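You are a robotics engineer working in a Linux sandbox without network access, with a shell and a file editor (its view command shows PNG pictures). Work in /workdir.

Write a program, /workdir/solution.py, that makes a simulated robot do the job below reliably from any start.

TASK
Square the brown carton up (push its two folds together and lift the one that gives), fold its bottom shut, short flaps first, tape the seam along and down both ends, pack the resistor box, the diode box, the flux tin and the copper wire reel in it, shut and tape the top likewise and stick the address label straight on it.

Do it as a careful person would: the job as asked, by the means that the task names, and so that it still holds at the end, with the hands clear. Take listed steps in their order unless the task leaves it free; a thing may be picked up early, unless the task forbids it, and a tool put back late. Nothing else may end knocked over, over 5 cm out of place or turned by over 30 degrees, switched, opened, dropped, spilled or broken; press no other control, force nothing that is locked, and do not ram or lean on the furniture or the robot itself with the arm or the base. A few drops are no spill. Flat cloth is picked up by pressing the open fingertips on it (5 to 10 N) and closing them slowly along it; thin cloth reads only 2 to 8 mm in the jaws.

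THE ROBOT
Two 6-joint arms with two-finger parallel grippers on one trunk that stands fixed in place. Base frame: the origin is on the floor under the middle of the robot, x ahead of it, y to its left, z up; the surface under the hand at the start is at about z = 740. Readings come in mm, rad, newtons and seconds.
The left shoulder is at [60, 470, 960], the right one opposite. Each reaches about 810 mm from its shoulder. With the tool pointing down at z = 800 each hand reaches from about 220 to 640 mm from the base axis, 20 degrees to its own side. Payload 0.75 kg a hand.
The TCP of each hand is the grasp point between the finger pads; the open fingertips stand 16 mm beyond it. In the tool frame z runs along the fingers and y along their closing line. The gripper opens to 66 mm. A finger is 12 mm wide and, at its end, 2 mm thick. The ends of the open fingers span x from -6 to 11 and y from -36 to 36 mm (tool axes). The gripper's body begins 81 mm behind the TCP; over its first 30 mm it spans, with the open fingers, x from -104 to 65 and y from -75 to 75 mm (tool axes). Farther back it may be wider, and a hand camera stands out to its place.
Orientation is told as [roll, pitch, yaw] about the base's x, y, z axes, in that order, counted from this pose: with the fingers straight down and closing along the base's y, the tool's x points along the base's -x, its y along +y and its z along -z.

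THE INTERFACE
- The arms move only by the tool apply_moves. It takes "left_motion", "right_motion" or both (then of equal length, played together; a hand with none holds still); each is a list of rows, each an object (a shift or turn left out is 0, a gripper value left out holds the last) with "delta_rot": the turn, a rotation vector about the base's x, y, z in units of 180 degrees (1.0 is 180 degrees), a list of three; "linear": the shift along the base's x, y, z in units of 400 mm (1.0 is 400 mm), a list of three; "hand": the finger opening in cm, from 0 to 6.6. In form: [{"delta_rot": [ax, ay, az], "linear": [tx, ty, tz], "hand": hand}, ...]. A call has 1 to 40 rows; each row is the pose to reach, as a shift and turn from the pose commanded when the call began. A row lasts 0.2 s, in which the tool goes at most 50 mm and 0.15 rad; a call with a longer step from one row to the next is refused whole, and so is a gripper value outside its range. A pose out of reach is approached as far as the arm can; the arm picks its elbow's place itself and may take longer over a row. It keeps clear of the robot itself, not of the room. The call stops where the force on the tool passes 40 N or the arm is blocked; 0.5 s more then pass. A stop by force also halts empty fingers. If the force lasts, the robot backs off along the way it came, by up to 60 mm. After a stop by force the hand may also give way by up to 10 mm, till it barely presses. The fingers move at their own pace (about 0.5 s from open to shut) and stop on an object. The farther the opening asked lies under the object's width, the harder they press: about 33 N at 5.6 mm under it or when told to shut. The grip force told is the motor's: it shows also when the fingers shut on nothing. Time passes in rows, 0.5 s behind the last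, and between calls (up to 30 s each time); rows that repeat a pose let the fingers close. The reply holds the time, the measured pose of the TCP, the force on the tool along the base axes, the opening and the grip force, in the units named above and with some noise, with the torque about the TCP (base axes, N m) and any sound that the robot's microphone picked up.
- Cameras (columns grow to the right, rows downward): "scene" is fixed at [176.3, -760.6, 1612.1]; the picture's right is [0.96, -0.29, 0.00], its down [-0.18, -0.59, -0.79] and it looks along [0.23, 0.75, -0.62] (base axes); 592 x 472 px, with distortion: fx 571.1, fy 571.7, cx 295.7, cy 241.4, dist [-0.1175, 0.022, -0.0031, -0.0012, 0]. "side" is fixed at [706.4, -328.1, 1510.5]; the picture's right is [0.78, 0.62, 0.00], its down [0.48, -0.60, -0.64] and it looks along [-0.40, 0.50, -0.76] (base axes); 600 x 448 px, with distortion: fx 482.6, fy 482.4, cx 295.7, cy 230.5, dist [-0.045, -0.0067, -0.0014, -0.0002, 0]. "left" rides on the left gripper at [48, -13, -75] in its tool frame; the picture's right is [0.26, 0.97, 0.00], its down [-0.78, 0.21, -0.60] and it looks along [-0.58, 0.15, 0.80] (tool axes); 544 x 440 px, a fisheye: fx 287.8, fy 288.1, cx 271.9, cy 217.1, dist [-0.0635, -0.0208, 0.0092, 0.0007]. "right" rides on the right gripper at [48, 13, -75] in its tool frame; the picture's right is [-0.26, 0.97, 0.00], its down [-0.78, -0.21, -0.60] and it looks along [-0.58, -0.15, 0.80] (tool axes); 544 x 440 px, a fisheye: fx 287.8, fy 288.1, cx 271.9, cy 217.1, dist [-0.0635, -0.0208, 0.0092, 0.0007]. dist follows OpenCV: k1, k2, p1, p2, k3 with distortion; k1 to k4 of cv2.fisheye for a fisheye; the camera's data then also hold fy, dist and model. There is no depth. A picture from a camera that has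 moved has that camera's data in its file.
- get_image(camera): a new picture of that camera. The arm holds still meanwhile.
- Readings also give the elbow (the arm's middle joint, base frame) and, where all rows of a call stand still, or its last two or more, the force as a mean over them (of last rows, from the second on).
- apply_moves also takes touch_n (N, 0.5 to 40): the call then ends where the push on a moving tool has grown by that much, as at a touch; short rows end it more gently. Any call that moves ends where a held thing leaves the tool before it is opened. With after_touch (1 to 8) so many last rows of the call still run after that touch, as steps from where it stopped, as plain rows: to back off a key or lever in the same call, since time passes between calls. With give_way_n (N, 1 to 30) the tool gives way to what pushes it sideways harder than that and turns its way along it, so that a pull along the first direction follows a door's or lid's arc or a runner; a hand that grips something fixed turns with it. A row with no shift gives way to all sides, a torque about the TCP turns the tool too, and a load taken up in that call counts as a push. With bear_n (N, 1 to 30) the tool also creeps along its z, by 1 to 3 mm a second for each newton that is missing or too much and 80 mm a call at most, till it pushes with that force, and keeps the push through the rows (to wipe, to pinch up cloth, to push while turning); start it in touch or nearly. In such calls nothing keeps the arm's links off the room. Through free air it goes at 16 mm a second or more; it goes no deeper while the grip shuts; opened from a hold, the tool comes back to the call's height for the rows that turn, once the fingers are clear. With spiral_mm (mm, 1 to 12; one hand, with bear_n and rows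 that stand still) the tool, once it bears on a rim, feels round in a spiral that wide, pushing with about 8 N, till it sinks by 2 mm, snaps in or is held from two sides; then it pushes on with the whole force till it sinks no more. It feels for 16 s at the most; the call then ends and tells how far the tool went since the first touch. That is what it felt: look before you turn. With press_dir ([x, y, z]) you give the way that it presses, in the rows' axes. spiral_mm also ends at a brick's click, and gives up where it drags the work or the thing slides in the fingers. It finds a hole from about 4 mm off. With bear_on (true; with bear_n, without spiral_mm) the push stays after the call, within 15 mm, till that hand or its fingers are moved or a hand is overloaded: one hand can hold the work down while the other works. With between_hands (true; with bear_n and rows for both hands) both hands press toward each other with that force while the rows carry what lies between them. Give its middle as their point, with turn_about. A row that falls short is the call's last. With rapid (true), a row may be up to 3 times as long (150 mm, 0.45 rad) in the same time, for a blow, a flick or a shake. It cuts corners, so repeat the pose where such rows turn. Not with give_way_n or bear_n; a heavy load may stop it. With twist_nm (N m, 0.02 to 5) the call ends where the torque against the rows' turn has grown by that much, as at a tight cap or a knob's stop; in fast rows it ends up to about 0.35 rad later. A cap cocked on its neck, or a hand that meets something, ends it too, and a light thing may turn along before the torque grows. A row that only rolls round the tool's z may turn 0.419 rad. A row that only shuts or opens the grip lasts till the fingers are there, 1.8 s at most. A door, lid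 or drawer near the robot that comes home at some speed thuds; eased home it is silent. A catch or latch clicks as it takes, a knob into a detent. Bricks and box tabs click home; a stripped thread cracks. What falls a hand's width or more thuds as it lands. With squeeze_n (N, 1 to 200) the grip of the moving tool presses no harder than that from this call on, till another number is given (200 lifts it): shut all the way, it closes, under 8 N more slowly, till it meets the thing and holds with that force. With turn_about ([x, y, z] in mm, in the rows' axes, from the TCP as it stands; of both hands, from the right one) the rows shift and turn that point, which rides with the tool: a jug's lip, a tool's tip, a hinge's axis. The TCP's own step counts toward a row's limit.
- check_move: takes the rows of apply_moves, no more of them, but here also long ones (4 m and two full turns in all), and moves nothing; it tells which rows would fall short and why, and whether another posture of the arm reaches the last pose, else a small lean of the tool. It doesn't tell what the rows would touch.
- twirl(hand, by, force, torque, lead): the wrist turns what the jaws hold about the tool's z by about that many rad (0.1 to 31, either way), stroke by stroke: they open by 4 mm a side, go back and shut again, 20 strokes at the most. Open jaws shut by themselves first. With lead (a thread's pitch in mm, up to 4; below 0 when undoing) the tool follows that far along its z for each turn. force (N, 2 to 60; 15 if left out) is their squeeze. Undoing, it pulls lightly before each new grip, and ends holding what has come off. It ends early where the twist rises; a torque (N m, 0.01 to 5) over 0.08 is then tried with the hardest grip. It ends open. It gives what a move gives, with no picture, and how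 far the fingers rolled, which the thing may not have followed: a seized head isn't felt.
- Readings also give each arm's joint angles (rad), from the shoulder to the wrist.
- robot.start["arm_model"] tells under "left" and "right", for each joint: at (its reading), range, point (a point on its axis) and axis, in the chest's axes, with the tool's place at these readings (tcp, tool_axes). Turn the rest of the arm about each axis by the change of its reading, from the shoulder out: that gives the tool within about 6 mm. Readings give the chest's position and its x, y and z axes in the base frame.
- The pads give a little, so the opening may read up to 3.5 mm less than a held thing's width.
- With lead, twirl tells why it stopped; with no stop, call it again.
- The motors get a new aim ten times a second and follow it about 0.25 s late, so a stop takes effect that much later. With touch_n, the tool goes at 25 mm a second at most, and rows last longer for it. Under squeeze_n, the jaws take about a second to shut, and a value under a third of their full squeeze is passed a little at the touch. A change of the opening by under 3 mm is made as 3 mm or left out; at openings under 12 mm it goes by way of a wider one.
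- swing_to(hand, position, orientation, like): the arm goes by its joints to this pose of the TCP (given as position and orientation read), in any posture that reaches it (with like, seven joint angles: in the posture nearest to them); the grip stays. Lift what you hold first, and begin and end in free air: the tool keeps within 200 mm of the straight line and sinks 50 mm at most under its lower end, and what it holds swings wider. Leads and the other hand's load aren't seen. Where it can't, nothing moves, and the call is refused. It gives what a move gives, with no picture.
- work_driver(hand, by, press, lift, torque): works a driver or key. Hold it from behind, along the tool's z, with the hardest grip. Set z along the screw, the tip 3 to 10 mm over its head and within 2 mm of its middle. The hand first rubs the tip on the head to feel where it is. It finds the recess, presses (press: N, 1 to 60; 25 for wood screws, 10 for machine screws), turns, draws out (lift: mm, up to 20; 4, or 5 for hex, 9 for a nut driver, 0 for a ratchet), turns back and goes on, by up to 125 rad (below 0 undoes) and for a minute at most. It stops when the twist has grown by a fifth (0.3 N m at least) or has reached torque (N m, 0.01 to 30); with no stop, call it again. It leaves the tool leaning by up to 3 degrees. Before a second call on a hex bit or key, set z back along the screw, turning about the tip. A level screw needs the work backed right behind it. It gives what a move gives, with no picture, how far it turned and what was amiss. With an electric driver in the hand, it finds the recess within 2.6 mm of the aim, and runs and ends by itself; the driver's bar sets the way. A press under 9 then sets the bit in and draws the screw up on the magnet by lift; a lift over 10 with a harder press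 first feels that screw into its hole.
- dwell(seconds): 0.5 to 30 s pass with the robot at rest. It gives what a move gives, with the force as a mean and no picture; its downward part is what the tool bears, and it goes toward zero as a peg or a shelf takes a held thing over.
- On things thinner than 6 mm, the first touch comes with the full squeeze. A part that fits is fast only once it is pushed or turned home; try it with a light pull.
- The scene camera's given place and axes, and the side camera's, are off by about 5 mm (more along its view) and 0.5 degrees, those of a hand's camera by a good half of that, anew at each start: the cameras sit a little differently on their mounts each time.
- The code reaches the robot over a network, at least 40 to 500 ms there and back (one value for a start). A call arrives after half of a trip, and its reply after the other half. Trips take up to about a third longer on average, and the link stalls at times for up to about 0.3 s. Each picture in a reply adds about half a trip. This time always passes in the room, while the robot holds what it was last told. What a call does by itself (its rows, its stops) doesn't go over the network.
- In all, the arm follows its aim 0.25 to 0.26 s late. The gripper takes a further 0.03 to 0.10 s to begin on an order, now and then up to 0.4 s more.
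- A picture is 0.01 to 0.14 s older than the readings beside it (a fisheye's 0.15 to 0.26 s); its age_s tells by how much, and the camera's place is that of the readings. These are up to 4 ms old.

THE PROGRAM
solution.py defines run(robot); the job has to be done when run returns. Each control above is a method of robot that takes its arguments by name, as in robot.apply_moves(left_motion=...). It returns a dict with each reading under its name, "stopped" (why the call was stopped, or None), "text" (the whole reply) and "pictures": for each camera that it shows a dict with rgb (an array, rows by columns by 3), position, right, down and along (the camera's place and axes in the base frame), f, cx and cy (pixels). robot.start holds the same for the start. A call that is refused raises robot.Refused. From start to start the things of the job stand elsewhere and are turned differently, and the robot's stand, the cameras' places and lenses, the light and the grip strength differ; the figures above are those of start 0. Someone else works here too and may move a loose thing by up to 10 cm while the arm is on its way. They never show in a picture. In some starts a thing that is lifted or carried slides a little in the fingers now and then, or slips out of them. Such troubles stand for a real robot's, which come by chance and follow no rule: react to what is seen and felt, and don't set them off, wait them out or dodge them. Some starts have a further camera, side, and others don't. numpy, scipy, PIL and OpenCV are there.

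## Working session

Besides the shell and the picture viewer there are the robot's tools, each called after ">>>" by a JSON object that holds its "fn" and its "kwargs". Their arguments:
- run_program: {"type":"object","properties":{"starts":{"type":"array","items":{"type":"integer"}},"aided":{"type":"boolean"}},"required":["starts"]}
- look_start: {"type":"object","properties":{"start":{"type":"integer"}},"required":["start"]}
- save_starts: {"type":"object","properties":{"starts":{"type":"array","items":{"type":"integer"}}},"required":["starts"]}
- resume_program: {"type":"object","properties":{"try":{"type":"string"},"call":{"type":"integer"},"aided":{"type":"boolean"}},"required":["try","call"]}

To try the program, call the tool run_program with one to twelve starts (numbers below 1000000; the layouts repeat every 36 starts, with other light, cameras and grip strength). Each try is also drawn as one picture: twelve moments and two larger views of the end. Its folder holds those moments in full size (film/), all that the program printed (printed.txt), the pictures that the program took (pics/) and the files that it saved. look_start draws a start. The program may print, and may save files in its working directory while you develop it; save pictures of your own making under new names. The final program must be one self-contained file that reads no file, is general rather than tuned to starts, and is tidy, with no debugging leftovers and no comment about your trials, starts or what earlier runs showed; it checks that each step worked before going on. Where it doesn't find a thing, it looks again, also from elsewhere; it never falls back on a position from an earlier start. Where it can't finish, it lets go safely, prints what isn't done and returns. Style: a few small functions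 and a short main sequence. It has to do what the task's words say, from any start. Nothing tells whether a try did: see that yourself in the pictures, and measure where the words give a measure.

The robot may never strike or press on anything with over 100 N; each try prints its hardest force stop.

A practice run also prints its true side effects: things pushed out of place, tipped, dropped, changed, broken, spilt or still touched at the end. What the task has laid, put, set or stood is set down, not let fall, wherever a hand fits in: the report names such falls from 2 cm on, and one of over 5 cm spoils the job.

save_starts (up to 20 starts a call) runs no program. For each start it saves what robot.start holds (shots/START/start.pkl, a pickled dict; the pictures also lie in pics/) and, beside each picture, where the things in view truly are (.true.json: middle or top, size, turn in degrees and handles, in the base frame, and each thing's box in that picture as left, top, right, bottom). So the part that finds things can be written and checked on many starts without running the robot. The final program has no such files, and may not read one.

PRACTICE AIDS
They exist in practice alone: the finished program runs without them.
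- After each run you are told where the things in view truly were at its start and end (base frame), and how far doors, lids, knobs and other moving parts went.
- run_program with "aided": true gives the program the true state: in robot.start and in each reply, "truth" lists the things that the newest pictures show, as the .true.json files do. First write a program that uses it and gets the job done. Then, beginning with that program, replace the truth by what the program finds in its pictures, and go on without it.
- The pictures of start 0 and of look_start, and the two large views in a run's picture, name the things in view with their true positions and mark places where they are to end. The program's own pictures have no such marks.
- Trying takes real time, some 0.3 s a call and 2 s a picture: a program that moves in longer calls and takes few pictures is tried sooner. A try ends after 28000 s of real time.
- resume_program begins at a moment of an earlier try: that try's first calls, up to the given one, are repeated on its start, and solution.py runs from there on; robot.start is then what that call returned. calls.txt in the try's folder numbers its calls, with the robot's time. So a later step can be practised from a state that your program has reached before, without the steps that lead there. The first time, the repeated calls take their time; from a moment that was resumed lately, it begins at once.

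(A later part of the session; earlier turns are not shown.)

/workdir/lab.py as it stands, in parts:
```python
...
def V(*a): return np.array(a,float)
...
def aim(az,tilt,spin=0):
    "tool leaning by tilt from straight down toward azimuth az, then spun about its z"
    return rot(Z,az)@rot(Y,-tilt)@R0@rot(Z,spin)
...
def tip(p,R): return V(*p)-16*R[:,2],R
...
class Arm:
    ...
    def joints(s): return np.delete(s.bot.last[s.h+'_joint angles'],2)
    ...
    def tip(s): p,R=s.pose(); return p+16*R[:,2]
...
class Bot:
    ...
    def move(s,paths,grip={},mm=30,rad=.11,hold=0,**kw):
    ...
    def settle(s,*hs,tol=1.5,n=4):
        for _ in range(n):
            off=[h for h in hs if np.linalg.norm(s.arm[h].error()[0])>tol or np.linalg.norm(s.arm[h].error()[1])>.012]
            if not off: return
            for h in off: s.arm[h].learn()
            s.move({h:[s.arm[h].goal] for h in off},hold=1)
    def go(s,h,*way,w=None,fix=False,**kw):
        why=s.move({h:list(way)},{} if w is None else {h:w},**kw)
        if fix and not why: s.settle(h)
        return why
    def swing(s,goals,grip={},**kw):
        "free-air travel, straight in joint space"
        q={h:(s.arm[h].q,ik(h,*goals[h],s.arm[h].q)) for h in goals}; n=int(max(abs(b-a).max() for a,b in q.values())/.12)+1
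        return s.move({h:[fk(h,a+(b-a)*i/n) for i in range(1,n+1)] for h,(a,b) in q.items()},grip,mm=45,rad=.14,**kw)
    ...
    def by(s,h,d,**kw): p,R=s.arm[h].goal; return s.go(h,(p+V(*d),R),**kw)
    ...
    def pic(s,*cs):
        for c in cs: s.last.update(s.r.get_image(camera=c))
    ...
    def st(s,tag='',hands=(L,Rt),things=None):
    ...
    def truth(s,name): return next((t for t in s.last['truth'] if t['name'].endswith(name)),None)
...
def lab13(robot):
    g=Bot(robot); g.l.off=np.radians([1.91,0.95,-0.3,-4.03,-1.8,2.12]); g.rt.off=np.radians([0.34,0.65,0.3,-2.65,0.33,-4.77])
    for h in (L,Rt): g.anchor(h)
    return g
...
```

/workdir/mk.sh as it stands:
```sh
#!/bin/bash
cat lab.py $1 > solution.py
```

```bash
cd /workdir
cat > e7.py <<'E'
XM=385
def LP(y,z,t): return tip(V(XM,y,z),aim(-90,t,-90))
def slide(g):
    R=aim(0,0)
    g.go(L,tip((440,280,800),R),w=66); g.go(L,tip((440,280,765),R),fix=True); g.l.push=V(0,0,-10)
    g.go(L,tip((440,280,748),R),mm=5,hold=1)
    g.go(L,tip((375,280,748),R),mm=8,hold=1); g.l.push=V(0,0,0); g.by(L,(0,0,60))
def square(g,hl=3,hr=8):
    global XM
    XM,y,_=g.truth('left wall')['centre']; y+=75; yr=y-370
    RC=lambda y,z:tip((XM,y,z),aim(80,32,90))
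    g.swing({L:LP(y+15,800,25),Rt:RC(yr-15,800)},{L:0,Rt:0})
    g.move({L:[LP(y+12,752,25)],Rt:[RC(yr-12,752)]}); g.settle(L,Rt); print(g.rt.joints())
    g.move({L:[LP(y+12,728,25)],Rt:[RC(yr-12,728)]},mm=4,hold=1); g.st('down'); zl,zr=g.l.tip()[2],g.rt.tip()[2]
    g.move({L:[LP(y+10,zl+hl,25)],Rt:[RC(yr-10,zr+hr)]},hold=1); g.settle(L,Rt,tol=1); g.st('level')
    zl+=hl; zr+=hr
    g.move({L:[LP(y+1,zl,25)],Rt:[RC(yr-1,zr)]},mm=4,hold=1); g.st('in')
    def pose(h,th,P,tl=25):
        t=np.radians(th); D=np.sqrt(220**2+150**2+2*220*150*np.cos(t)); d=V(0,-np.sqrt(D*D-h*h),h)/D
        g.l.push=P*d*V(1,1,0); g.rt.push=-P*d*V(1,1,.5)
        return {L:[LP(yr+1-D*d[1],zl,tl)],Rt:[RC(yr-1,zr+h)]}
    for a in [(0,2,5),(22,2,6),(22,2,9),(22,2,12),(22,2,15),(22,2,18),(22,2,21)]:
        g.move(pose(*a),mm=8,hold=1); g.st(str(a))
        if g.truth('left wall')['now']>6: break
    else: return
    for a in [(45,18,8),(75,30,6),(108,47,4),(130,62,3),(143,75,3,36),(147,88,3,45)]:
        g.move(pose(*a),mm=8,hold=1); g.st(str(a))
    g.rt.push=V(0,2,-4); g.go(Rt,RC(yr+2,zr+143),hold=1); g.st('hold')
    g.l.push=V(0,0,0); g.by(L,(0,30,30)); g.st('left off'); g.go(L,LP(yr+300,930,20),LP(yr+150,930,20),LP(yr+150,905,20),fix=True); g.st('over')
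    g.l.push=V(0,2,-5); g.go(L,LP(yr+150,890,20),mm=5,hold=1); g.st('on')
    g.rt.push=V(0,0,0); g.by(Rt,(0,-20,30)); g.by(Rt,(-60,-100,60)); g.st('right off')
def run(robot):
    g=lab13(robot); g.pic('side'); slide(g); square(g); g.pic('side')
    import os; print(os.getcwd(),os.path.exists('/workdir/lab.py'))
E
./mk.sh e7.py
```

```text
(no output)
```

>>> {"fn": "run_program", "kwargs": {"starts": [13], "aided": true}}

```text
start 13: the program ran to its end; ended at 59 s after 43 calls; force stops 0; side effects: pc carton back is still touched; picture: runs/024_start13/film.png
truly, at the start (base frame, mm): resistor box middle [296.0, 14.0, 755.0], turned 74.0 degrees; brown carton inside top [395.0, 345.0, 818.0], turned -90.0 degrees; diode box middle [450.0, 29.0, 754.0], turned 63.0 degrees; flux tin middle [406.0, -80.0, 753.0], turned -90.0 degrees; copper wire reel middle [320.0, -96.0, 756.0], turned -90.0 degrees; address label middle [545.0, -25.0, 815.0], turned -90.0 degrees; brown carton left bottom flap middle [355.0, 380.0, 748.0], turned to 0.0 degrees (shut 90.0, open 0.0); brown carton front bottom flap middle [351.0, 345.0, 742.0], turned to 0.0 degrees (shut 90.0, open 0.0); brown carton left wall middle [440.0, 380.0, 748.0], turned to 2.0 degrees (shut 90.0, open 0.0); brown carton back bottom flap middle [351.0, 195.0, 751.0], turned to 0.0 degrees (shut 90.0, open 0.0); brown carton right bottom flap middle [355.0, 160.0, 744.0], turned to -0.0 degrees (shut 90.0, open 0.0); red tape gun middle [443.0, 550.0, 769.0], turned 0.0 degrees; brown carton left top flap middle [525.0, 380.0, 748.0], turned to 0.0 degrees (shut 90.0, open 0.0); black banana plug middle [329.0, -191.0, 746.0], turned 90.0 degrees; brown carton front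 top flap middle [529.0, 345.0, 742.0], turned to 0.0 degrees (shut 90.0, open 0.0); brown carton back wall middle [440.0, 195.0, 751.0], turned to 178.0 degrees (shut 90.0, open 0.0)
truly, at the end (base frame, mm): brown carton middle [378.0, 198.0, 742.0], turned -93.0 degrees; resistor box middle [296.0, 14.0, 755.0], turned 74.0 degrees; brown carton inside top [334.0, 200.0, 818.0], turned -93.0 degrees; diode box middle [450.0, 29.0, 754.0], turned 63.0 degrees; flux tin middle [406.0, -80.0, 753.0], turned -90.0 degrees; copper wire reel middle [320.0, -96.0, 756.0], turned -90.0 degrees; address label middle [545.0, -25.0, 815.0], turned -90.0 degrees; brown carton back wall middle [378.0, 196.0, 895.0], turned to 90.6 degrees (shut 90.0, open 0.0); brown carton back bottom flap middle [290.0, 202.0, 895.0], turned to 0.0 degrees (shut 90.0, open 0.0); brown carton back top flap middle [467.0, 191.0, 895.0], turned to 0.0 degrees (shut 90.0, open 0.0); brown carton left wall middle [385.0, 309.0, 819.0], turned to 89.4 degrees (shut 90.0, open 0.0); brown carton left bottom flap middle [300.0, 314.0, 819.0], turned to 0.0 degrees (shut 90.0, open 0.0); brown carton left top flap middle [470.0, 303.0, 819.0], turned to 0.0 degrees (shut 90.0, open 0.0); brown carton right wall middle [372.0, 85.0, 819.0], turned to 89.4 degrees (shut 90.0, open 0.0); brown carton front bottom flap middle [290.0, 203.0, 742.0], turned to 0.2 degrees (shut 90.0, open 0.0); brown carton right bottom flap middle [287.0, 90.0, 818.0], turned to -0.0 degrees (shut 90.0, open 0.0)
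truly, parts that move: brown carton left bottom flap turns from 90 (shut) to 0 (open) degrees: 0 at the start, 0 to 0 on the way, 0 at the end; brown carton front bottom flap turns from 90 (shut) to 0 (open) degrees: 0 at the start, 0 to 0.2 on the way, 0.2 at the end; brown carton left wall turns from 90 (shut) to 0 (open) degrees: 2 at the start, 2 to 91.6 on the way, 89.4 at the end; brown carton back bottom flap turns from 90 (shut) to 0 (open) degrees: 0 at the start, 0 to 0 on the way, 0 at the end; brown carton right bottom flap turns from 90 (shut) to 0 (open) degrees: -0 at the start, -0 to -0 on the way, -0 at the end; brown carton left top flap turns from 90 (shut) to 0 (open) degrees: 0 at the start, 0 to 0 on the way, 0 at the end; brown carton front top flap turns from 90 (shut) to 0 (open) degrees: 0 at the start, 0 to 0.2 on the way, 0.2 at the end; brown carton back wall turns from 90 (shut) to 0 (open) degrees: 178 at the start, 88.4 to 178 on the way, 90.6 at the end
UNREACH right [ 293.75    1.76 1045.83] [ 1.13  0.84  0.29 -0.04  2.05  1.04]
[0.95 0.9  1.23 0.51 0.53 0.85]
down t25 |l 382,464,735 e2,1,-7 F-15,-1,23 w0 |r 385,73,738 e-1,-2,-10 F-10,-16,14 w0 | lw2@384,378,748 rw2@377,158,744
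level t30 |l 383,462,738 e1,1,0 F4,2,-4 w0 |r 385,73,746 e-1,0,0 F-1,-2,-3 w0 | lw2@384,378,748 rw2@377,158,744
in t32 |l 384,455,738 e0,-1,0 F5,5,0 w0 |r 385,79,745 e-1,3,1 F-6,-11,2 w0 | lw2@383,380,749 rw2@378,160,744
(0, 2, 5) t33 |l 382,454,739 e2,0,-1 F4,11,1 w0 |r 386,80,745 e-2,2,1 F-4,-13,2 w0 | lw2@382,380,750 rw2@379,159,744
(22, 2, 6) t34 |l 382,454,739 e2,-1,-1 F1,10,0 w0 |r 387,80,766 e-3,2,2 F6,-3,-3 w0 | lw7@382,380,758 rw7@378,159,756
(45, 18, 8) t36 |l 381,448,739 e3,-1,-1 F3,14,-4 w0 |r 388,81,791 e-4,1,0 F3,-8,-2 w0 | lw19@381,378,771 rw19@379,156,767
(75, 30, 6) t38 |l 381,433,738 e3,1,0 F4,10,-5 w0 |r 388,83,826 e-4,-1,-5 F1,-8,0 w0 | lw34@381,372,788 rw34@379,149,785
(108, 47, 4) t40 |l 381,405,738 e3,1,0 F4,5,-5 w0 |r 385,83,857 e0,-1,-3 F-1,-4,-2 w0 | lw50@381,358,803 rw50@375,135,801
(130, 62, 3) t41 |l 381,374,738 e3,2,0 F5,3,-5 w0 |r 383,83,878 e1,-1,-1 F-1,-4,-2 w0 | lw65@381,342,813 rw65@373,118,811
(143, 75, 3, 36) t43 |l 384,344,739 e0,0,-1 F-3,2,0 w0 |r 382,82,889 e2,0,0 F-1,-4,-3 w0 | lw77@384,327,820 rw77@373,103,818
(147, 88, 3, 45) t44 |l 383,309,738 e1,2,0 F-4,2,1 w0 |r 382,83,894 e2,-1,-1 F1,-1,-2 w0 | lw90@384,310,820 rw90@371,87,821
hold t46 |l 383,309,738 e1,2,0 F-4,3,2 w0 |r 383,84,892 e2,1,-3 F-4,-9,5 w0 | lw91@385,311,820 rw91@372,87,819
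left off t47 |l 384,340,768 e0,1,0 F4,0,-4 w0 |r 383,85,892 e2,0,-3 F-4,-8,5 w0 | lw91@384,311,819 rw91@371,87,819
over t54 |l 383,233,904 e0,0,1 F-5,3,0 w0 |r 383,86,892 e1,-1,-3 F-3,-5,4 w0 | lw91@384,311,819 rw91@371,88,819
on t56 |l 384,234,893 e0,-1,-3 F-6,6,21 w0 |r 383,85,892 e1,0,-3 F-3,-9,6 w0 | lw91@385,311,818 rw91@372,88,819
right off t58 |l 384,230,893 e0,3,-3 F-3,-1,18 w0 |r 323,-32,976 e1,-3,3 F4,6,0 w0 | lw89@385,309,819 rw89@372,85,819
/workdir/runs/024_start13 True
```

```bash
cd /workdir; ls
```

```text
an1.py
an2.py
an3.py
an4.py
an5.py
an6.py
an7.py
an8.py
ba1.pkl
ba13.pkl
ba6.pkl
bb1.pkl
bb13.pkl
bb6.pkl
calib.py
cam.py
e1.py
e2.py
e3.py
e4.py
e5.py
e6.py
e7.py
e8.py
lab.py
last.py
mk.sh
mont.py
pics
runs
shots
solution.py
start0
tr.py
up.py
v
```

```bash
cd /workdir; cat lab.py; cat e7.py; cat mk.sh; cat last.py
```

```text
import numpy as np, json, pickle
from scipy.spatial.transform import Rotation as Ro
np.set_printoptions(precision=2,suppress=True,linewidth=170)
R0=np.diag([-1.,1,-1])
L,Rt='left','right'
X,Y,Z=np.eye(3)
def V(*a): return np.array(a,float)
def rot(axis,deg): return Ro.from_rotvec(np.array(axis,float)/np.linalg.norm(axis)*np.radians(deg)).as_matrix()
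def aim(az,tilt,spin=0):
    "tool leaning by tilt from straight down toward azimuth az, then spun about its z"
    return rot(Z,az)@rot(Y,-tilt)@R0@rot(Z,spin)
def Rz(a): c,s=np.cos(a),np.sin(a); return np.array([[c,-s,0],[s,c,0],[0,0,1.]])
def Ry(a): c,s=np.cos(a),np.sin(a); return np.array([[c,0,s],[0,1.,0],[-s,0,c]])
def rv(R): return Ro.from_matrix(R).as_rotvec()
def mix(a,b,t): return a[0]+(b[0]-a[0])*t,Ro.from_rotvec(rv(b[1]@a[1].T)*t).as_matrix()@a[1]
def tip(p,R): return V(*p)-16*R[:,2],R
SG={L:-1,Rt:1}; SH={L:V(60,470,960),Rt:V(60,-470,960)}
LO=V(-3.054,-1.815,0.035,-3.054,-1.8326,-3.054); HI=V(3.054,1.2217,3.1067,3.054,2.199,3.054)
def chain(h,q):
    s=SG[h]; A=Rz(s*q[0]); B=A@Ry(q[1]); C=B@Ry(q[2]); D=C@Rz(s*q[3]); E=D@Ry(q[4]); R=E@Rz(s*q[5])
    e=SH[h]+B@[60,0,300.]; w=e+C@[0,0,300.]
    return np.array([s*A[:,2],A[:,1],A[:,1],s*C[:,2],D[:,1],s*E[:,2]]),np.array([SH[h],SH[h],e,w,w,w]),w+R[:,2]*199.7,R
def fk(h,q): return chain(h,q)[2:]
def ik(h,p,R,near=None):
    s=SG[h]; w=np.array(p)-R[:,2]*199.7-SH[h]; a=np.arctan2(w[1],w[0]); r=np.hypot(w[0],w[1]); d=np.hypot(r,w[2]); U=np.hypot(60,300)
    c=(U*U+d*d-300**2)/(2*U*d)
    up=np.arctan2(r,w[2])-np.arccos(min(c,1)); q2=up-np.arctan2(60,300); f=np.arctan2(r-U*np.sin(up),w[2]-U*np.cos(up))
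    if f<q2: f+=2*np.pi
    M=(Rz(a)@Ry(f)).T@R; b=np.arccos(np.clip(M[2,2],-1,1)); al=np.arctan2(M[1,2],M[0,2]); ga=np.arctan2(M[2,1],-M[2,0])
    return V(s*a,q2,f-q2,s*al,b,s*ga)
def margin(h,p,R,near=None):
    q=ik(h,p,R,near); return min((q-LO).min(),(HI-q).min(),q[2]-.3,q[4]-.15)
def gravity(h,q):
    a,o,p,R=chain(h,q); e,w=o[2],o[3]
    ms=[(0.8,.3*SH[h]+.7*e,1),(0.7,(e+w)/2,2),(0.8,w+R[:,2]*91-R[:,0]*8,4)]
    return V(*[sum(m*np.cross(x-o[j],-9.81e-3*Z)@a[j] for m,x,k in ms if k>=j) for j in range(6)])
SAG=V(0,.0036,.0015,.012,.008,0); FR0=V(.0024,.005,.005,.003,.0035,.002); FRG=V(0,.002,.0013,0,0,0)
KP=V(130,260,260,60,60,30)
class Arm:
    def __init__(s,bot,h):
        s.bot,s.h=bot,h; s.off=np.zeros(6); s.edge=np.zeros((2,6)); s.dir=np.zeros(6); s.push=np.zeros(3); s.cmd=s.reading(); s.adopt()
    def reading(s): r=s.bot.last; return V(*r[s.h+'_position']),Ro.from_euler('xyz',r[s.h+'_orientation']).as_matrix()@R0
    def joints(s): return np.delete(s.bot.last[s.h+'_joint angles'],2)
    def pose(s):
        q=s.joints(); (p,R),(p0,Ra),(p1,Rb)=s.reading(),fk(s.h,q),fk(s.h,q+s.off)
        return p+p1-p0,Rb@Ra.T@R
    def tip(s): p,R=s.pose(); return p+16*R[:,2]
    def force(s): return V(*s.bot.last[s.h+'_ft_force'])
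    def width(s): return s.bot.last[s.h+'_gripper_width']
    def adopt(s): s.goal=s.pose(); s.q=s.joints()+s.off
    def order(s,pose):
        q=ik(s.h,*pose,s.q); s.dir=np.clip(s.dir+(q-s.q)/.004,-1,1); s.q,s.goal=q,pose; g=gravity(s.h,q)
        if (margin(s.h,*pose,q)<0 or abs(q[4])<.12) and s.bot.warn: print('UNREACH',s.h,pose[0],q); s.bot.warn-=1
        lead=-SAG*g+s.dir*(FR0+FRG*abs(g))+(s.edge[0]*(1-s.dir)+s.edge[1]*(1+s.dir))/2
        a,o,p0,Ra=chain(s.h,q); lead+=np.cross(a,p0+16*Ra[:,2]-o)@s.push/1000/KP; p1,Rb=fk(s.h,q-s.off+lead)
        return pose[0]+p1-p0,Rb@Ra.T@pose[1]
    def error(s): p,R=s.pose(); return s.goal[0]-p,rv(s.goal[1]@R.T)
    def learn(s):
        a,o,p,_=chain(s.h,s.q); J=np.vstack([np.cross(a,p-o).T,200*a.T]); d,w=s.error()
        e=J.T@np.linalg.solve(J@J.T+400*np.eye(6),np.r_[d,200*w])
        for j in np.flatnonzero(abs(e)>.0015):
            k=int(e[j]>0); was=s.dir[j]; s.dir[j]=np.sign(e[j])
            if was*s.dir[j]>.5: s.edge[k,j]+=e[j]
            else: s.edge[1-k,j]+=e[j]*abs(was); s.edge[k,j]+=.5*e[j]
        s.edge=np.clip(s.edge,-.04,.04)
def steps(a,b,mm,rad): return int(max(1,np.ceil(np.linalg.norm(b[0]-a[0])/mm),np.ceil(np.linalg.norm(rv(b[1]@a[1].T))/rad)))
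class Bot:
    def __init__(s,robot):
        s.r=robot; s.last=dict(robot.start); s.warn=10; s.log=[]; s.arm={h:Arm(s,h) for h in (L,Rt)}; s.l,s.rt=s.arm[L],s.arm[Rt]
    def move(s,paths,grip={},mm=30,rad=.11,hold=0,**kw):
        rows={h:[s.arm[h].cmd] for h in paths}
        for way in zip(*paths.values()):
            a={h:s.arm[h].goal for h in paths}; b=dict(zip(paths,way)); n=max(steps(a[h],b[h],mm,rad) for h in paths)
            for i in range(1,n+1):
                c={h:s.arm[h].order(mix(a[h],b[h],i/n)) for h in paths}; m=max(steps(rows[h][-1],c[h],48,.145) for h in paths)
                for h in paths: last=rows[h][-1]; rows[h]+=[mix(last,c[h],k/m) for k in range(1,m+1)]
        for h in paths: rows[h]=rows[h][1:]+rows[h][-1:]*hold
        for i in range(0,len(rows[h]),40):
            args={}; was={h:s.arm[h].cmd for h in paths}
            for h in paths:
                p0,Ra=was[h]; part=rows[h][i:i+40]; s.arm[h].cmd=part[-1]
                args[h+'_motion']=[dict(linear=list((p-p0)/400),delta_rot=list(rv(R@Ra.T)/np.pi),**({'hand':grip[h]/10} if h in grip else {})) for p,R in part]
            rep=s.r.apply_moves(**args,**kw); s.last.update(rep); why=rep['stopped'] or ' '.join(x for x in rep['text'].split('\n') if 'out of reach' in x or 'short' in x)
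            s.log.append(({h:a.cmd for h,a in s.arm.items()},{k:v for k,v in s.last.items() if k not in('pictures','text','truth')}))
            if why:
                print('STOP',why)
                for h in paths: s.anchor(h)
                return why
    def settle(s,*hs,tol=1.5,n=4):
        for _ in range(n):
            off=[h for h in hs if np.linalg.norm(s.arm[h].error()[0])>tol or np.linalg.norm(s.arm[h].error()[1])>.012]
            if not off: return
            for h in off: s.arm[h].learn()
            s.move({h:[s.arm[h].goal] for h in off},hold=1)
    def go(s,h,*way,w=None,fix=False,**kw):
        why=s.move({h:list(way)},{} if w is None else {h:w},**kw)
        if fix and not why: s.settle(h)
        return why
    def swing(s,goals,grip={},**kw):
        "free-air travel, straight in joint space"
        q={h:(s.arm[h].q,ik(h,*goals[h],s.arm[h].q)) for h in goals}; n=int(max(abs(b-a).max() for a,b in q.values())/.12)+1
        return s.move({h:[fk(h,a+(b-a)*i/n) for i in range(1,n+1)] for h,(a,b) in q.items()},grip,mm=45,rad=.14,**kw)
    def anchor(s,h):
        "make the commanded pose known"
        a=s.arm[h]; a.adopt(); a.dir*=0; a.push=np.zeros(3); a.cmd=p,R=a.order(a.goal); rep=s.r.swing_to(hand=h,position=list(p),orientation=list(Ro.from_matrix(R@R0).as_euler('xyz')),like=s.last[h+'_joint angles']); s.last.update(rep)
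    def by(s,h,d,**kw): p,R=s.arm[h].goal; return s.go(h,(p+V(*d),R),**kw)
    def grip(s,h,w,**kw): s.go(h,s.arm[h].goal,w=w,hold=2,**kw)
    def pic(s,*cs):
        for c in cs: s.last.update(s.r.get_image(camera=c))
    def dwell(s,t): s.last.update(s.r.dwell(seconds=t))
    def st(s,tag='',hands=(L,Rt),things=None):
        o=f"{tag} t{s.last['t']:.0f}"; I=lambda v:','.join('%d'%round(x) for x in v)
        for h in hands: a=s.arm[h]; o+=f" |{h[0]} {I(a.tip())} e{I(a.error()[0])} F{I(a.force())} w{a.width():.0f}"
        o+=' |'
        for t in sorted(s.last.get('truth',[]),key=lambda t:t['name']):
            n=t['name']
            if 'flap' in n and abs(t['now'])>=1: o+=' '+''.join(w[0] for w in n.split()[2:4])+'%d'%t['now']
            elif 'left wall' in n or 'right wall' in n: o+=' %sw%d@'%(n[13],t['now'])+I(t['centre'])
            elif n=='brown carton' or things and things in n: o+=f" [{n[-6:]} {I(t.get('centre',t.get('top')))} y{t.get('yaw')} t{t.get('tilt')}]"
        print(o)
    def truth(s,name): return next((t for t in s.last['truth'] if t['name'].endswith(name)),None)
    def keep(s): pickle.dump(s.log,open('log.pkl','wb'))
def lab13(robot):
    g=Bot(robot); g.l.off=np.radians([1.91,0.95,-0.3,-4.03,-1.8,2.12]); g.rt.off=np.radians([0.34,0.65,0.3,-2.65,0.33,-4.77])
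    for h in (L,Rt): g.anchor(h)
    return g
CAMP={L:V(48,-13,-75),Rt:V(48,13,-75)}
CAMR={L:np.array([[0.26,0.97,0],[-0.78,0.21,-0.60],[-0.58,0.15,0.80]]).T,Rt:np.array([[-0.26,0.97,0],[-0.78,-0.21,-0.60],[-0.58,-0.15,0.80]]).T}
MOUNT={L:V(-2.1,-.2,-4.9),Rt:V(-.4,-.8,.5)}
def snap(g,h,name):
    "picture of a hand camera with the corrected pose"
    import cv2
    g.pic(h); d=dict(g.last['pictures'][h]); rgb=d.pop('rgb'); a=g.arm[h]; (p,R),(p1,R1)=a.reading(),a.pose(); T=R1@R.T
    d['position']=p1+T@(V(*d['position'])-p)+R1@MOUNT[h]
    for k in ('right','down','along'): d[k]=T@V(*d[k])
    cv2.imwrite(name+'.png',rgb[...,::-1]); json.dump({k:(np.array(v).tolist() if k!='truth' else 0) for k,v in d.items()},open(name+'.json','w'))
def gunst(g,tag=''):
    t=g.truth('tape gun'); p,R=g.l.pose()
    if t is None: print(tag,'no gun'); return
    print(tag,'t%.0f'%g.last['t'],'tcp',p.round(),'F',g.l.force().round(),'T',V(*g.last['left_wrist_torque']),'w%.1f f%.0f'%(g.l.width(),g.last['left_finger_force']),'gun c',((V(*t['centre'])-p)@R).round(),'h',((V(*t['handles'][0])-p)@R).round(),t['yaw'],t['tilt'])
def gunrel(g):
    "roller centre and gun axes (u,v,w columns) in the tool frame, from truth"
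    t=g.truth('tape gun'); p,R=g.l.pose(); c=(V(*t['centre'])-p)@R; h=(V(*t['handles'][0])-p)@R; d=c-h
    a=np.arctan2(d[2],-d[0]); b=np.arcsin(d[1]/np.linalg.norm(d))-np.arctan2(17,93)
    G=rot(Y,np.degrees(a))@R0@rot(Z,np.degrees(b))
    return c+G@V(142.5,-51.5,0),G,np.degrees(a),np.degrees(b)
def gunst(g,tag=''):
    if g.truth('tape gun') is None: print(tag,'no gun'); return
    r,G,a,b=gunrel(g); p,R=g.l.pose(); I=lambda v:','.join('%d'%round(x) for x in v)
    print(tag,'t%.0f'%g.last['t'],'roller',I(p+R@r),'rel',I(r),'a%.0f b%.0f'%(a,b),'e',I(g.l.error()[0]),'F',I(g.l.force()),'T',I(100*V(*g.last['left_wrist_torque'])),'w%.1f f%.0f'%(g.l.width(),g.last['left_finger_force']))
def takegun(g,x0=358,y0=532,rel=90):
    R=aim(0,0)
    g.go(L,tip((x0,y0,860),R),w=45); g.go(L,tip((x0,y0,790),R),fix=True); g.go(L,tip((x0,y0,752),R),mm=10,fix=True)
    g.grip(L,0); g.l.push=V(0,0,3); c=V(596,y0,740); d=V(x0,y0,768)-c
    g.go(L,*[(c+rot(Y,a)@d,aim(0,t)) for a,t in ((10,0),(20,15),(30,30),(40,rel-40),(50,rel-50),(60,rel-60),(68,rel-68))],mm=15); g.l.push=V(0,0,4.5)
    g.by(L,(-20,0,40),mm=10,hold=1); gunst(g,'taken')
def gunpose(rel,p,lean=0,az=0):
    "tool pose that puts the roller at p, the gun leaning back (toward its blade) by lean; trailing side toward +y turned by az"
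    W=rot(Z,az)@rot(X,-lean)@np.array([[0,0,1],[0,1,0],[-1,0,0.]]); R=W@rel[1].T
    return V(*p)-R@rel[0],R
XM=385
def LP(y,z,t): return tip(V(XM,y,z),aim(-90,t,-90))
def slide(g):
    R=aim(0,0)
    g.go(L,tip((440,280,800),R),w=66); g.go(L,tip((440,280,765),R),fix=True); g.l.push=V(0,0,-10)
    g.go(L,tip((440,280,748),R),mm=5,hold=1)
    g.go(L,tip((375,280,748),R),mm=8,hold=1); g.l.push=V(0,0,0); g.by(L,(0,0,60))
def square(g,hl=3,hr=8):
    global XM
    XM,y,_=g.truth('left wall')['centre']; y+=75; yr=y-370
    RC=lambda y,z:tip((XM,y,z),aim(80,32,90))
    g.swing({L:LP(y+15,800,25),Rt:RC(yr-15,800)},{L:0,Rt:0})
    g.move({L:[LP(y+12,752,25)],Rt:[RC(yr-12,752)]}); g.settle(L,Rt); print(g.rt.joints())
    g.move({L:[LP(y+12,728,25)],Rt:[RC(yr-12,728)]},mm=4,hold=1); g.st('down'); zl,zr=g.l.tip()[2],g.rt.tip()[2]
    g.move({L:[LP(y+10,zl+hl,25)],Rt:[RC(yr-10,zr+hr)]},hold=1); g.settle(L,Rt,tol=1); g.st('level')
    zl+=hl; zr+=hr
    g.move({L:[LP(y+1,zl,25)],Rt:[RC(yr-1,zr)]},mm=4,hold=1); g.st('in')
    def pose(h,th,P,tl=25):
        t=np.radians(th); D=np.sqrt(220**2+150**2+2*220*150*np.cos(t)); d=V(0,-np.sqrt(D*D-h*h),h)/D
        g.l.push=P*d*V(1,1,0); g.rt.push=-P*d*V(1,1,.5)
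        return {L:[LP(yr+1-D*d[1],zl,tl)],Rt:[RC(yr-1,zr+h)]}
    for a in [(0,2,5),(22,2,6),(22,2,9),(22,2,12),(22,2,15),(22,2,18),(22,2,21)]:
        g.move(pose(*a),mm=8,hold=1); g.st(str(a))
        if g.truth('left wall')['now']>6: break
    else: return
    for a in [(45,18,8),(75,30,6),(108,47,4),(130,62,3),(143,75,3,36),(147,88,3,45)]:
        g.move(pose(*a),mm=8,hold=1); g.st(str(a))
    g.rt.push=V(0,2,-4); g.go(Rt,RC(yr+2,zr+143),hold=1); g.st('hold')
    g.l.push=V(0,0,0); g.by(L,(0,30,30)); g.st('left off'); g.go(L,LP(yr+300,930,20),LP(yr+150,930,20),LP(yr+150,905,20),fix=True); g.st('over')
    g.l.push=V(0,2,-5); g.go(L,LP(yr+150,890,20),mm=5,hold=1); g.st('on')
    g.rt.push=V(0,0,0); g.by(Rt,(0,-20,30)); g.by(Rt,(-60,-100,60)); g.st('right off')
def run(robot):
    g=lab13(robot); g.pic('side'); slide(g); square(g); g.pic('side')
    import os; print(os.getcwd(),os.path.exists('/workdir/lab.py'))
#!/bin/bash
cat lab.py $1 > solution.py
import sys,glob,cv2,numpy as np
# last.py cam n scale [crop]: montage of last n pictures of that camera in the newest run
d=sorted(glob.glob('runs/*'))[-1]; cam,n,s=sys.argv[1],int(sys.argv[2]),float(sys.argv[3]); c=[int(x) for x in sys.argv[4:8]]
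fs=sorted(glob.glob(d+'/pics/*_%s.png'%cam))[-n:] or sorted(glob.glob(d+'/%s*.png'%cam))[-n:]; ims=[]
for f in fs:
    im=cv2.imread(f)
    if c: im=im[c[1]:c[3],c[0]:c[2]]
    im=cv2.resize(im,None,fx=s,fy=s,interpolation=cv2.INTER_CUBIC if s>1 else cv2.INTER_AREA); cv2.putText(im,f.split('/')[-1][:-4],(2,12),0,.45,(0,255,255)); ims.append(im)
k=max(1,min(len(ims),1850//ims[0].shape[1])); k=int(np.ceil(len(ims)/np.ceil(len(ims)/k))); ims+=[ims[0]*0]*(-len(ims)%k)
cv2.imwrite('v/a.png',np.vstack([np.hstack(ims[i:i+k]) for i in range(0,len(ims),k)]))
```

```bash
cd /workdir; cat e8.py; cat e6.py; ls runs | tail -5; cat runs/024_start13/printed.txt; cat runs/024_start13/calls.txt | tail -8; ls runs/024_start13
```

```text
def run(robot):
    g=lab13(robot); rng=np.random.default_rng(2)
    for h in (L,Rt): p=g.arm[h].reading()[0]; t=g.last['t']; g.anchor(h); print(g.arm[h].reading()[0]-p,g.last['t']-t)
    for i in range(22):
        P={}
        for h in (L,Rt):
            while 1:
                if h==L: p=V(rng.uniform(280,520),rng.uniform(220,430),rng.uniform(860,1100)); R=aim(rng.uniform(-70,0),rng.uniform(0,70),rng.uniform(-90,20))
                else: p=V(rng.uniform(280,480),rng.uniform(-200,60),rng.uniform(860,980)); R=aim(rng.uniform(40,100),rng.uniform(10,70),rng.uniform(-20,90))
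                q=ik(h,*tip(p,R))
                if margin(h,*tip(p,R))>.3 and q[4]>.45 and abs(q[3])<1.4 and q[0]>-.2: break
            P[h]=tip(p,R)
        g.swing(P,hold=1)
        for d in rng.permutation([V(0,0,25),V(0,0,-25),V(15,0,0),V(0,-20,0)])[:3]:
            g.move({h:[(g.arm[h].goal[0]+d,g.arm[h].goal[1])] for h in P},hold=1,mm=10)
    g.keep()
def run(robot):
    g=lab13(robot); g.pic('side'); takegun(g); rel=gunrel(g)
    RR=aim(60,42)
    g.move({L:[gunpose(rel,(420,430,830))],Rt:[tip((400,110,800),RR)]},{Rt:0},mm=20); g.settle(L,Rt); gunst(g,'hang'); rel=gunrel(g)
    g.rt.push=V(0,0,-5); g.go(Rt,tip((400,130,754),RR),mm=10)
    for x,lean,F in ((470,0,10),(410,25,6),(350,-25,6)):
        y0=400 if lean>0 else 430
        g.l.push=V(0,0,4.5); g.go(L,gunpose(rel,(x,y0,800),lean)); g.go(L,gunpose(rel,(x,y0,775),lean),fix=True); rel=gunrel(g)
        g.l.push=V(0,0,4.5-F); g.go(L,gunpose(rel,(x,y0,762),lean),mm=4,hold=6); gunst(g,'on')
        for y in (y0-20,y0-100):
            g.go(L,gunpose(rel,(x,y,762),lean),mm=5,hold=1); gunst(g,'y%d'%y)
        g.l.push=V(0,0,4.5); g.go(L,gunpose(rel,(x,y-20,800),lean),mm=6,hold=1); gunst(g,'up'); g.pic('side')
021_start13
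022_start13
022_start2
023_start13
024_start13
UNREACH right [ 293.75    1.76 1045.83] [ 1.13  0.84  0.29 -0.04  2.05  1.04]
[0.95 0.9  1.23 0.51 0.53 0.85]
down t25 |l 382,464,735 e2,1,-7 F-15,-1,23 w0 |r 385,73,738 e-1,-2,-10 F-10,-16,14 w0 | lw2@384,378,748 rw2@377,158,744
level t30 |l 383,462,738 e1,1,0 F4,2,-4 w0 |r 385,73,746 e-1,0,0 F-1,-2,-3 w0 | lw2@384,378,748 rw2@377,158,744
in t32 |l 384,455,738 e0,-1,0 F5,5,0 w0 |r 385,79,745 e-1,3,1 F-6,-11,2 w0 | lw2@383,380,749 rw2@378,160,744
(0, 2, 5) t33 |l 382,454,739 e2,0,-1 F4,11,1 w0 |r 386,80,745 e-2,2,1 F-4,-13,2 w0 | lw2@382,380,750 rw2@379,159,744
(22, 2, 6) t34 |l 382,454,739 e2,-1,-1 F1,10,0 w0 |r 387,80,766 e-3,2,2 F6,-3,-3 w0 | lw7@382,380,758 rw7@378,159,756
(45, 18, 8) t36 |l 381,448,739 e3,-1,-1 F3,14,-4 w0 |r 388,81,791 e-4,1,0 F3,-8,-2 w0 | lw19@381,378,771 rw19@379,156,767
(75, 30, 6) t38 |l 381,433,738 e3,1,0 F4,10,-5 w0 |r 388,83,826 e-4,-1,-5 F1,-8,0 w0 | lw34@381,372,788 rw34@379,149,785
(108, 47, 4) t40 |l 381,405,738 e3,1,0 F4,5,-5 w0 |r 385,83,857 e0,-1,-3 F-1,-4,-2 w0 | lw50@381,358,803 rw50@375,135,801
(130, 62, 3) t41 |l 381,374,738 e3,2,0 F5,3,-5 w0 |r 383,83,878 e1,-1,-1 F-1,-4,-2 w0 | lw65@381,342,813 rw65@373,118,811
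(143, 75, 3, 36) t43 |l 384,344,739 e0,0,-1 F-3,2,0 w0 |r 382,82,889 e2,0,0 F-1,-4,-3 w0 | lw77@384,327,820 rw77@373,103,818
(147, 88, 3, 45) t44 |l 383,309,738 e1,2,0 F-4,2,1 w0 |r 382,83,894 e2,-1,-1 F1,-1,-2 w0 | lw90@384,310,820 rw90@371,87,821
hold t46 |l 383,309,738 e1,2,0 F-4,3,2 w0 |r 383,84,892 e2,1,-3 F-4,-9,5 w0 | lw91@385,311,820 rw91@372,87,819
left off t47 |l 384,340,768 e0,1,0 F4,0,-4 w0 |r 383,85,892 e2,0,-3 F-4,-8,5 w0 | lw91@384,311,819 rw91@371,87,819
over t54 |l 383,233,904 e0,0,1 F-5,3,0 w0 |r 383,86,892 e1,-1,-3 F-3,-5,4 w0 | lw91@384,311,819 rw91@371,88,819
on t56 |l 384,234,893 e0,-1,-3 F-6,6,21 w0 |r 383,85,892 e1,0,-3 F-3,-9,6 w0 | lw91@385,311,818 rw91@372,88,819
right off t58 |l 384,230,893 e0,3,-3 F-3,-1,18 w0 |r 323,-32,976 e1,-3,3 F4,6,0 w0 | lw89@385,309,819 rw89@372,85,819
/workdir/runs/024_start13 True
36 50.9 s apply_moves
37 51.9 s apply_moves
38 53.0 s apply_moves
39 54.1 s apply_moves
40 55.6 s apply_moves
41 56.6 s apply_moves
42 58.4 s apply_moves
43 58.5 s get_image
calls.txt
film
film.png
pics
printed.txt
solution.py
```

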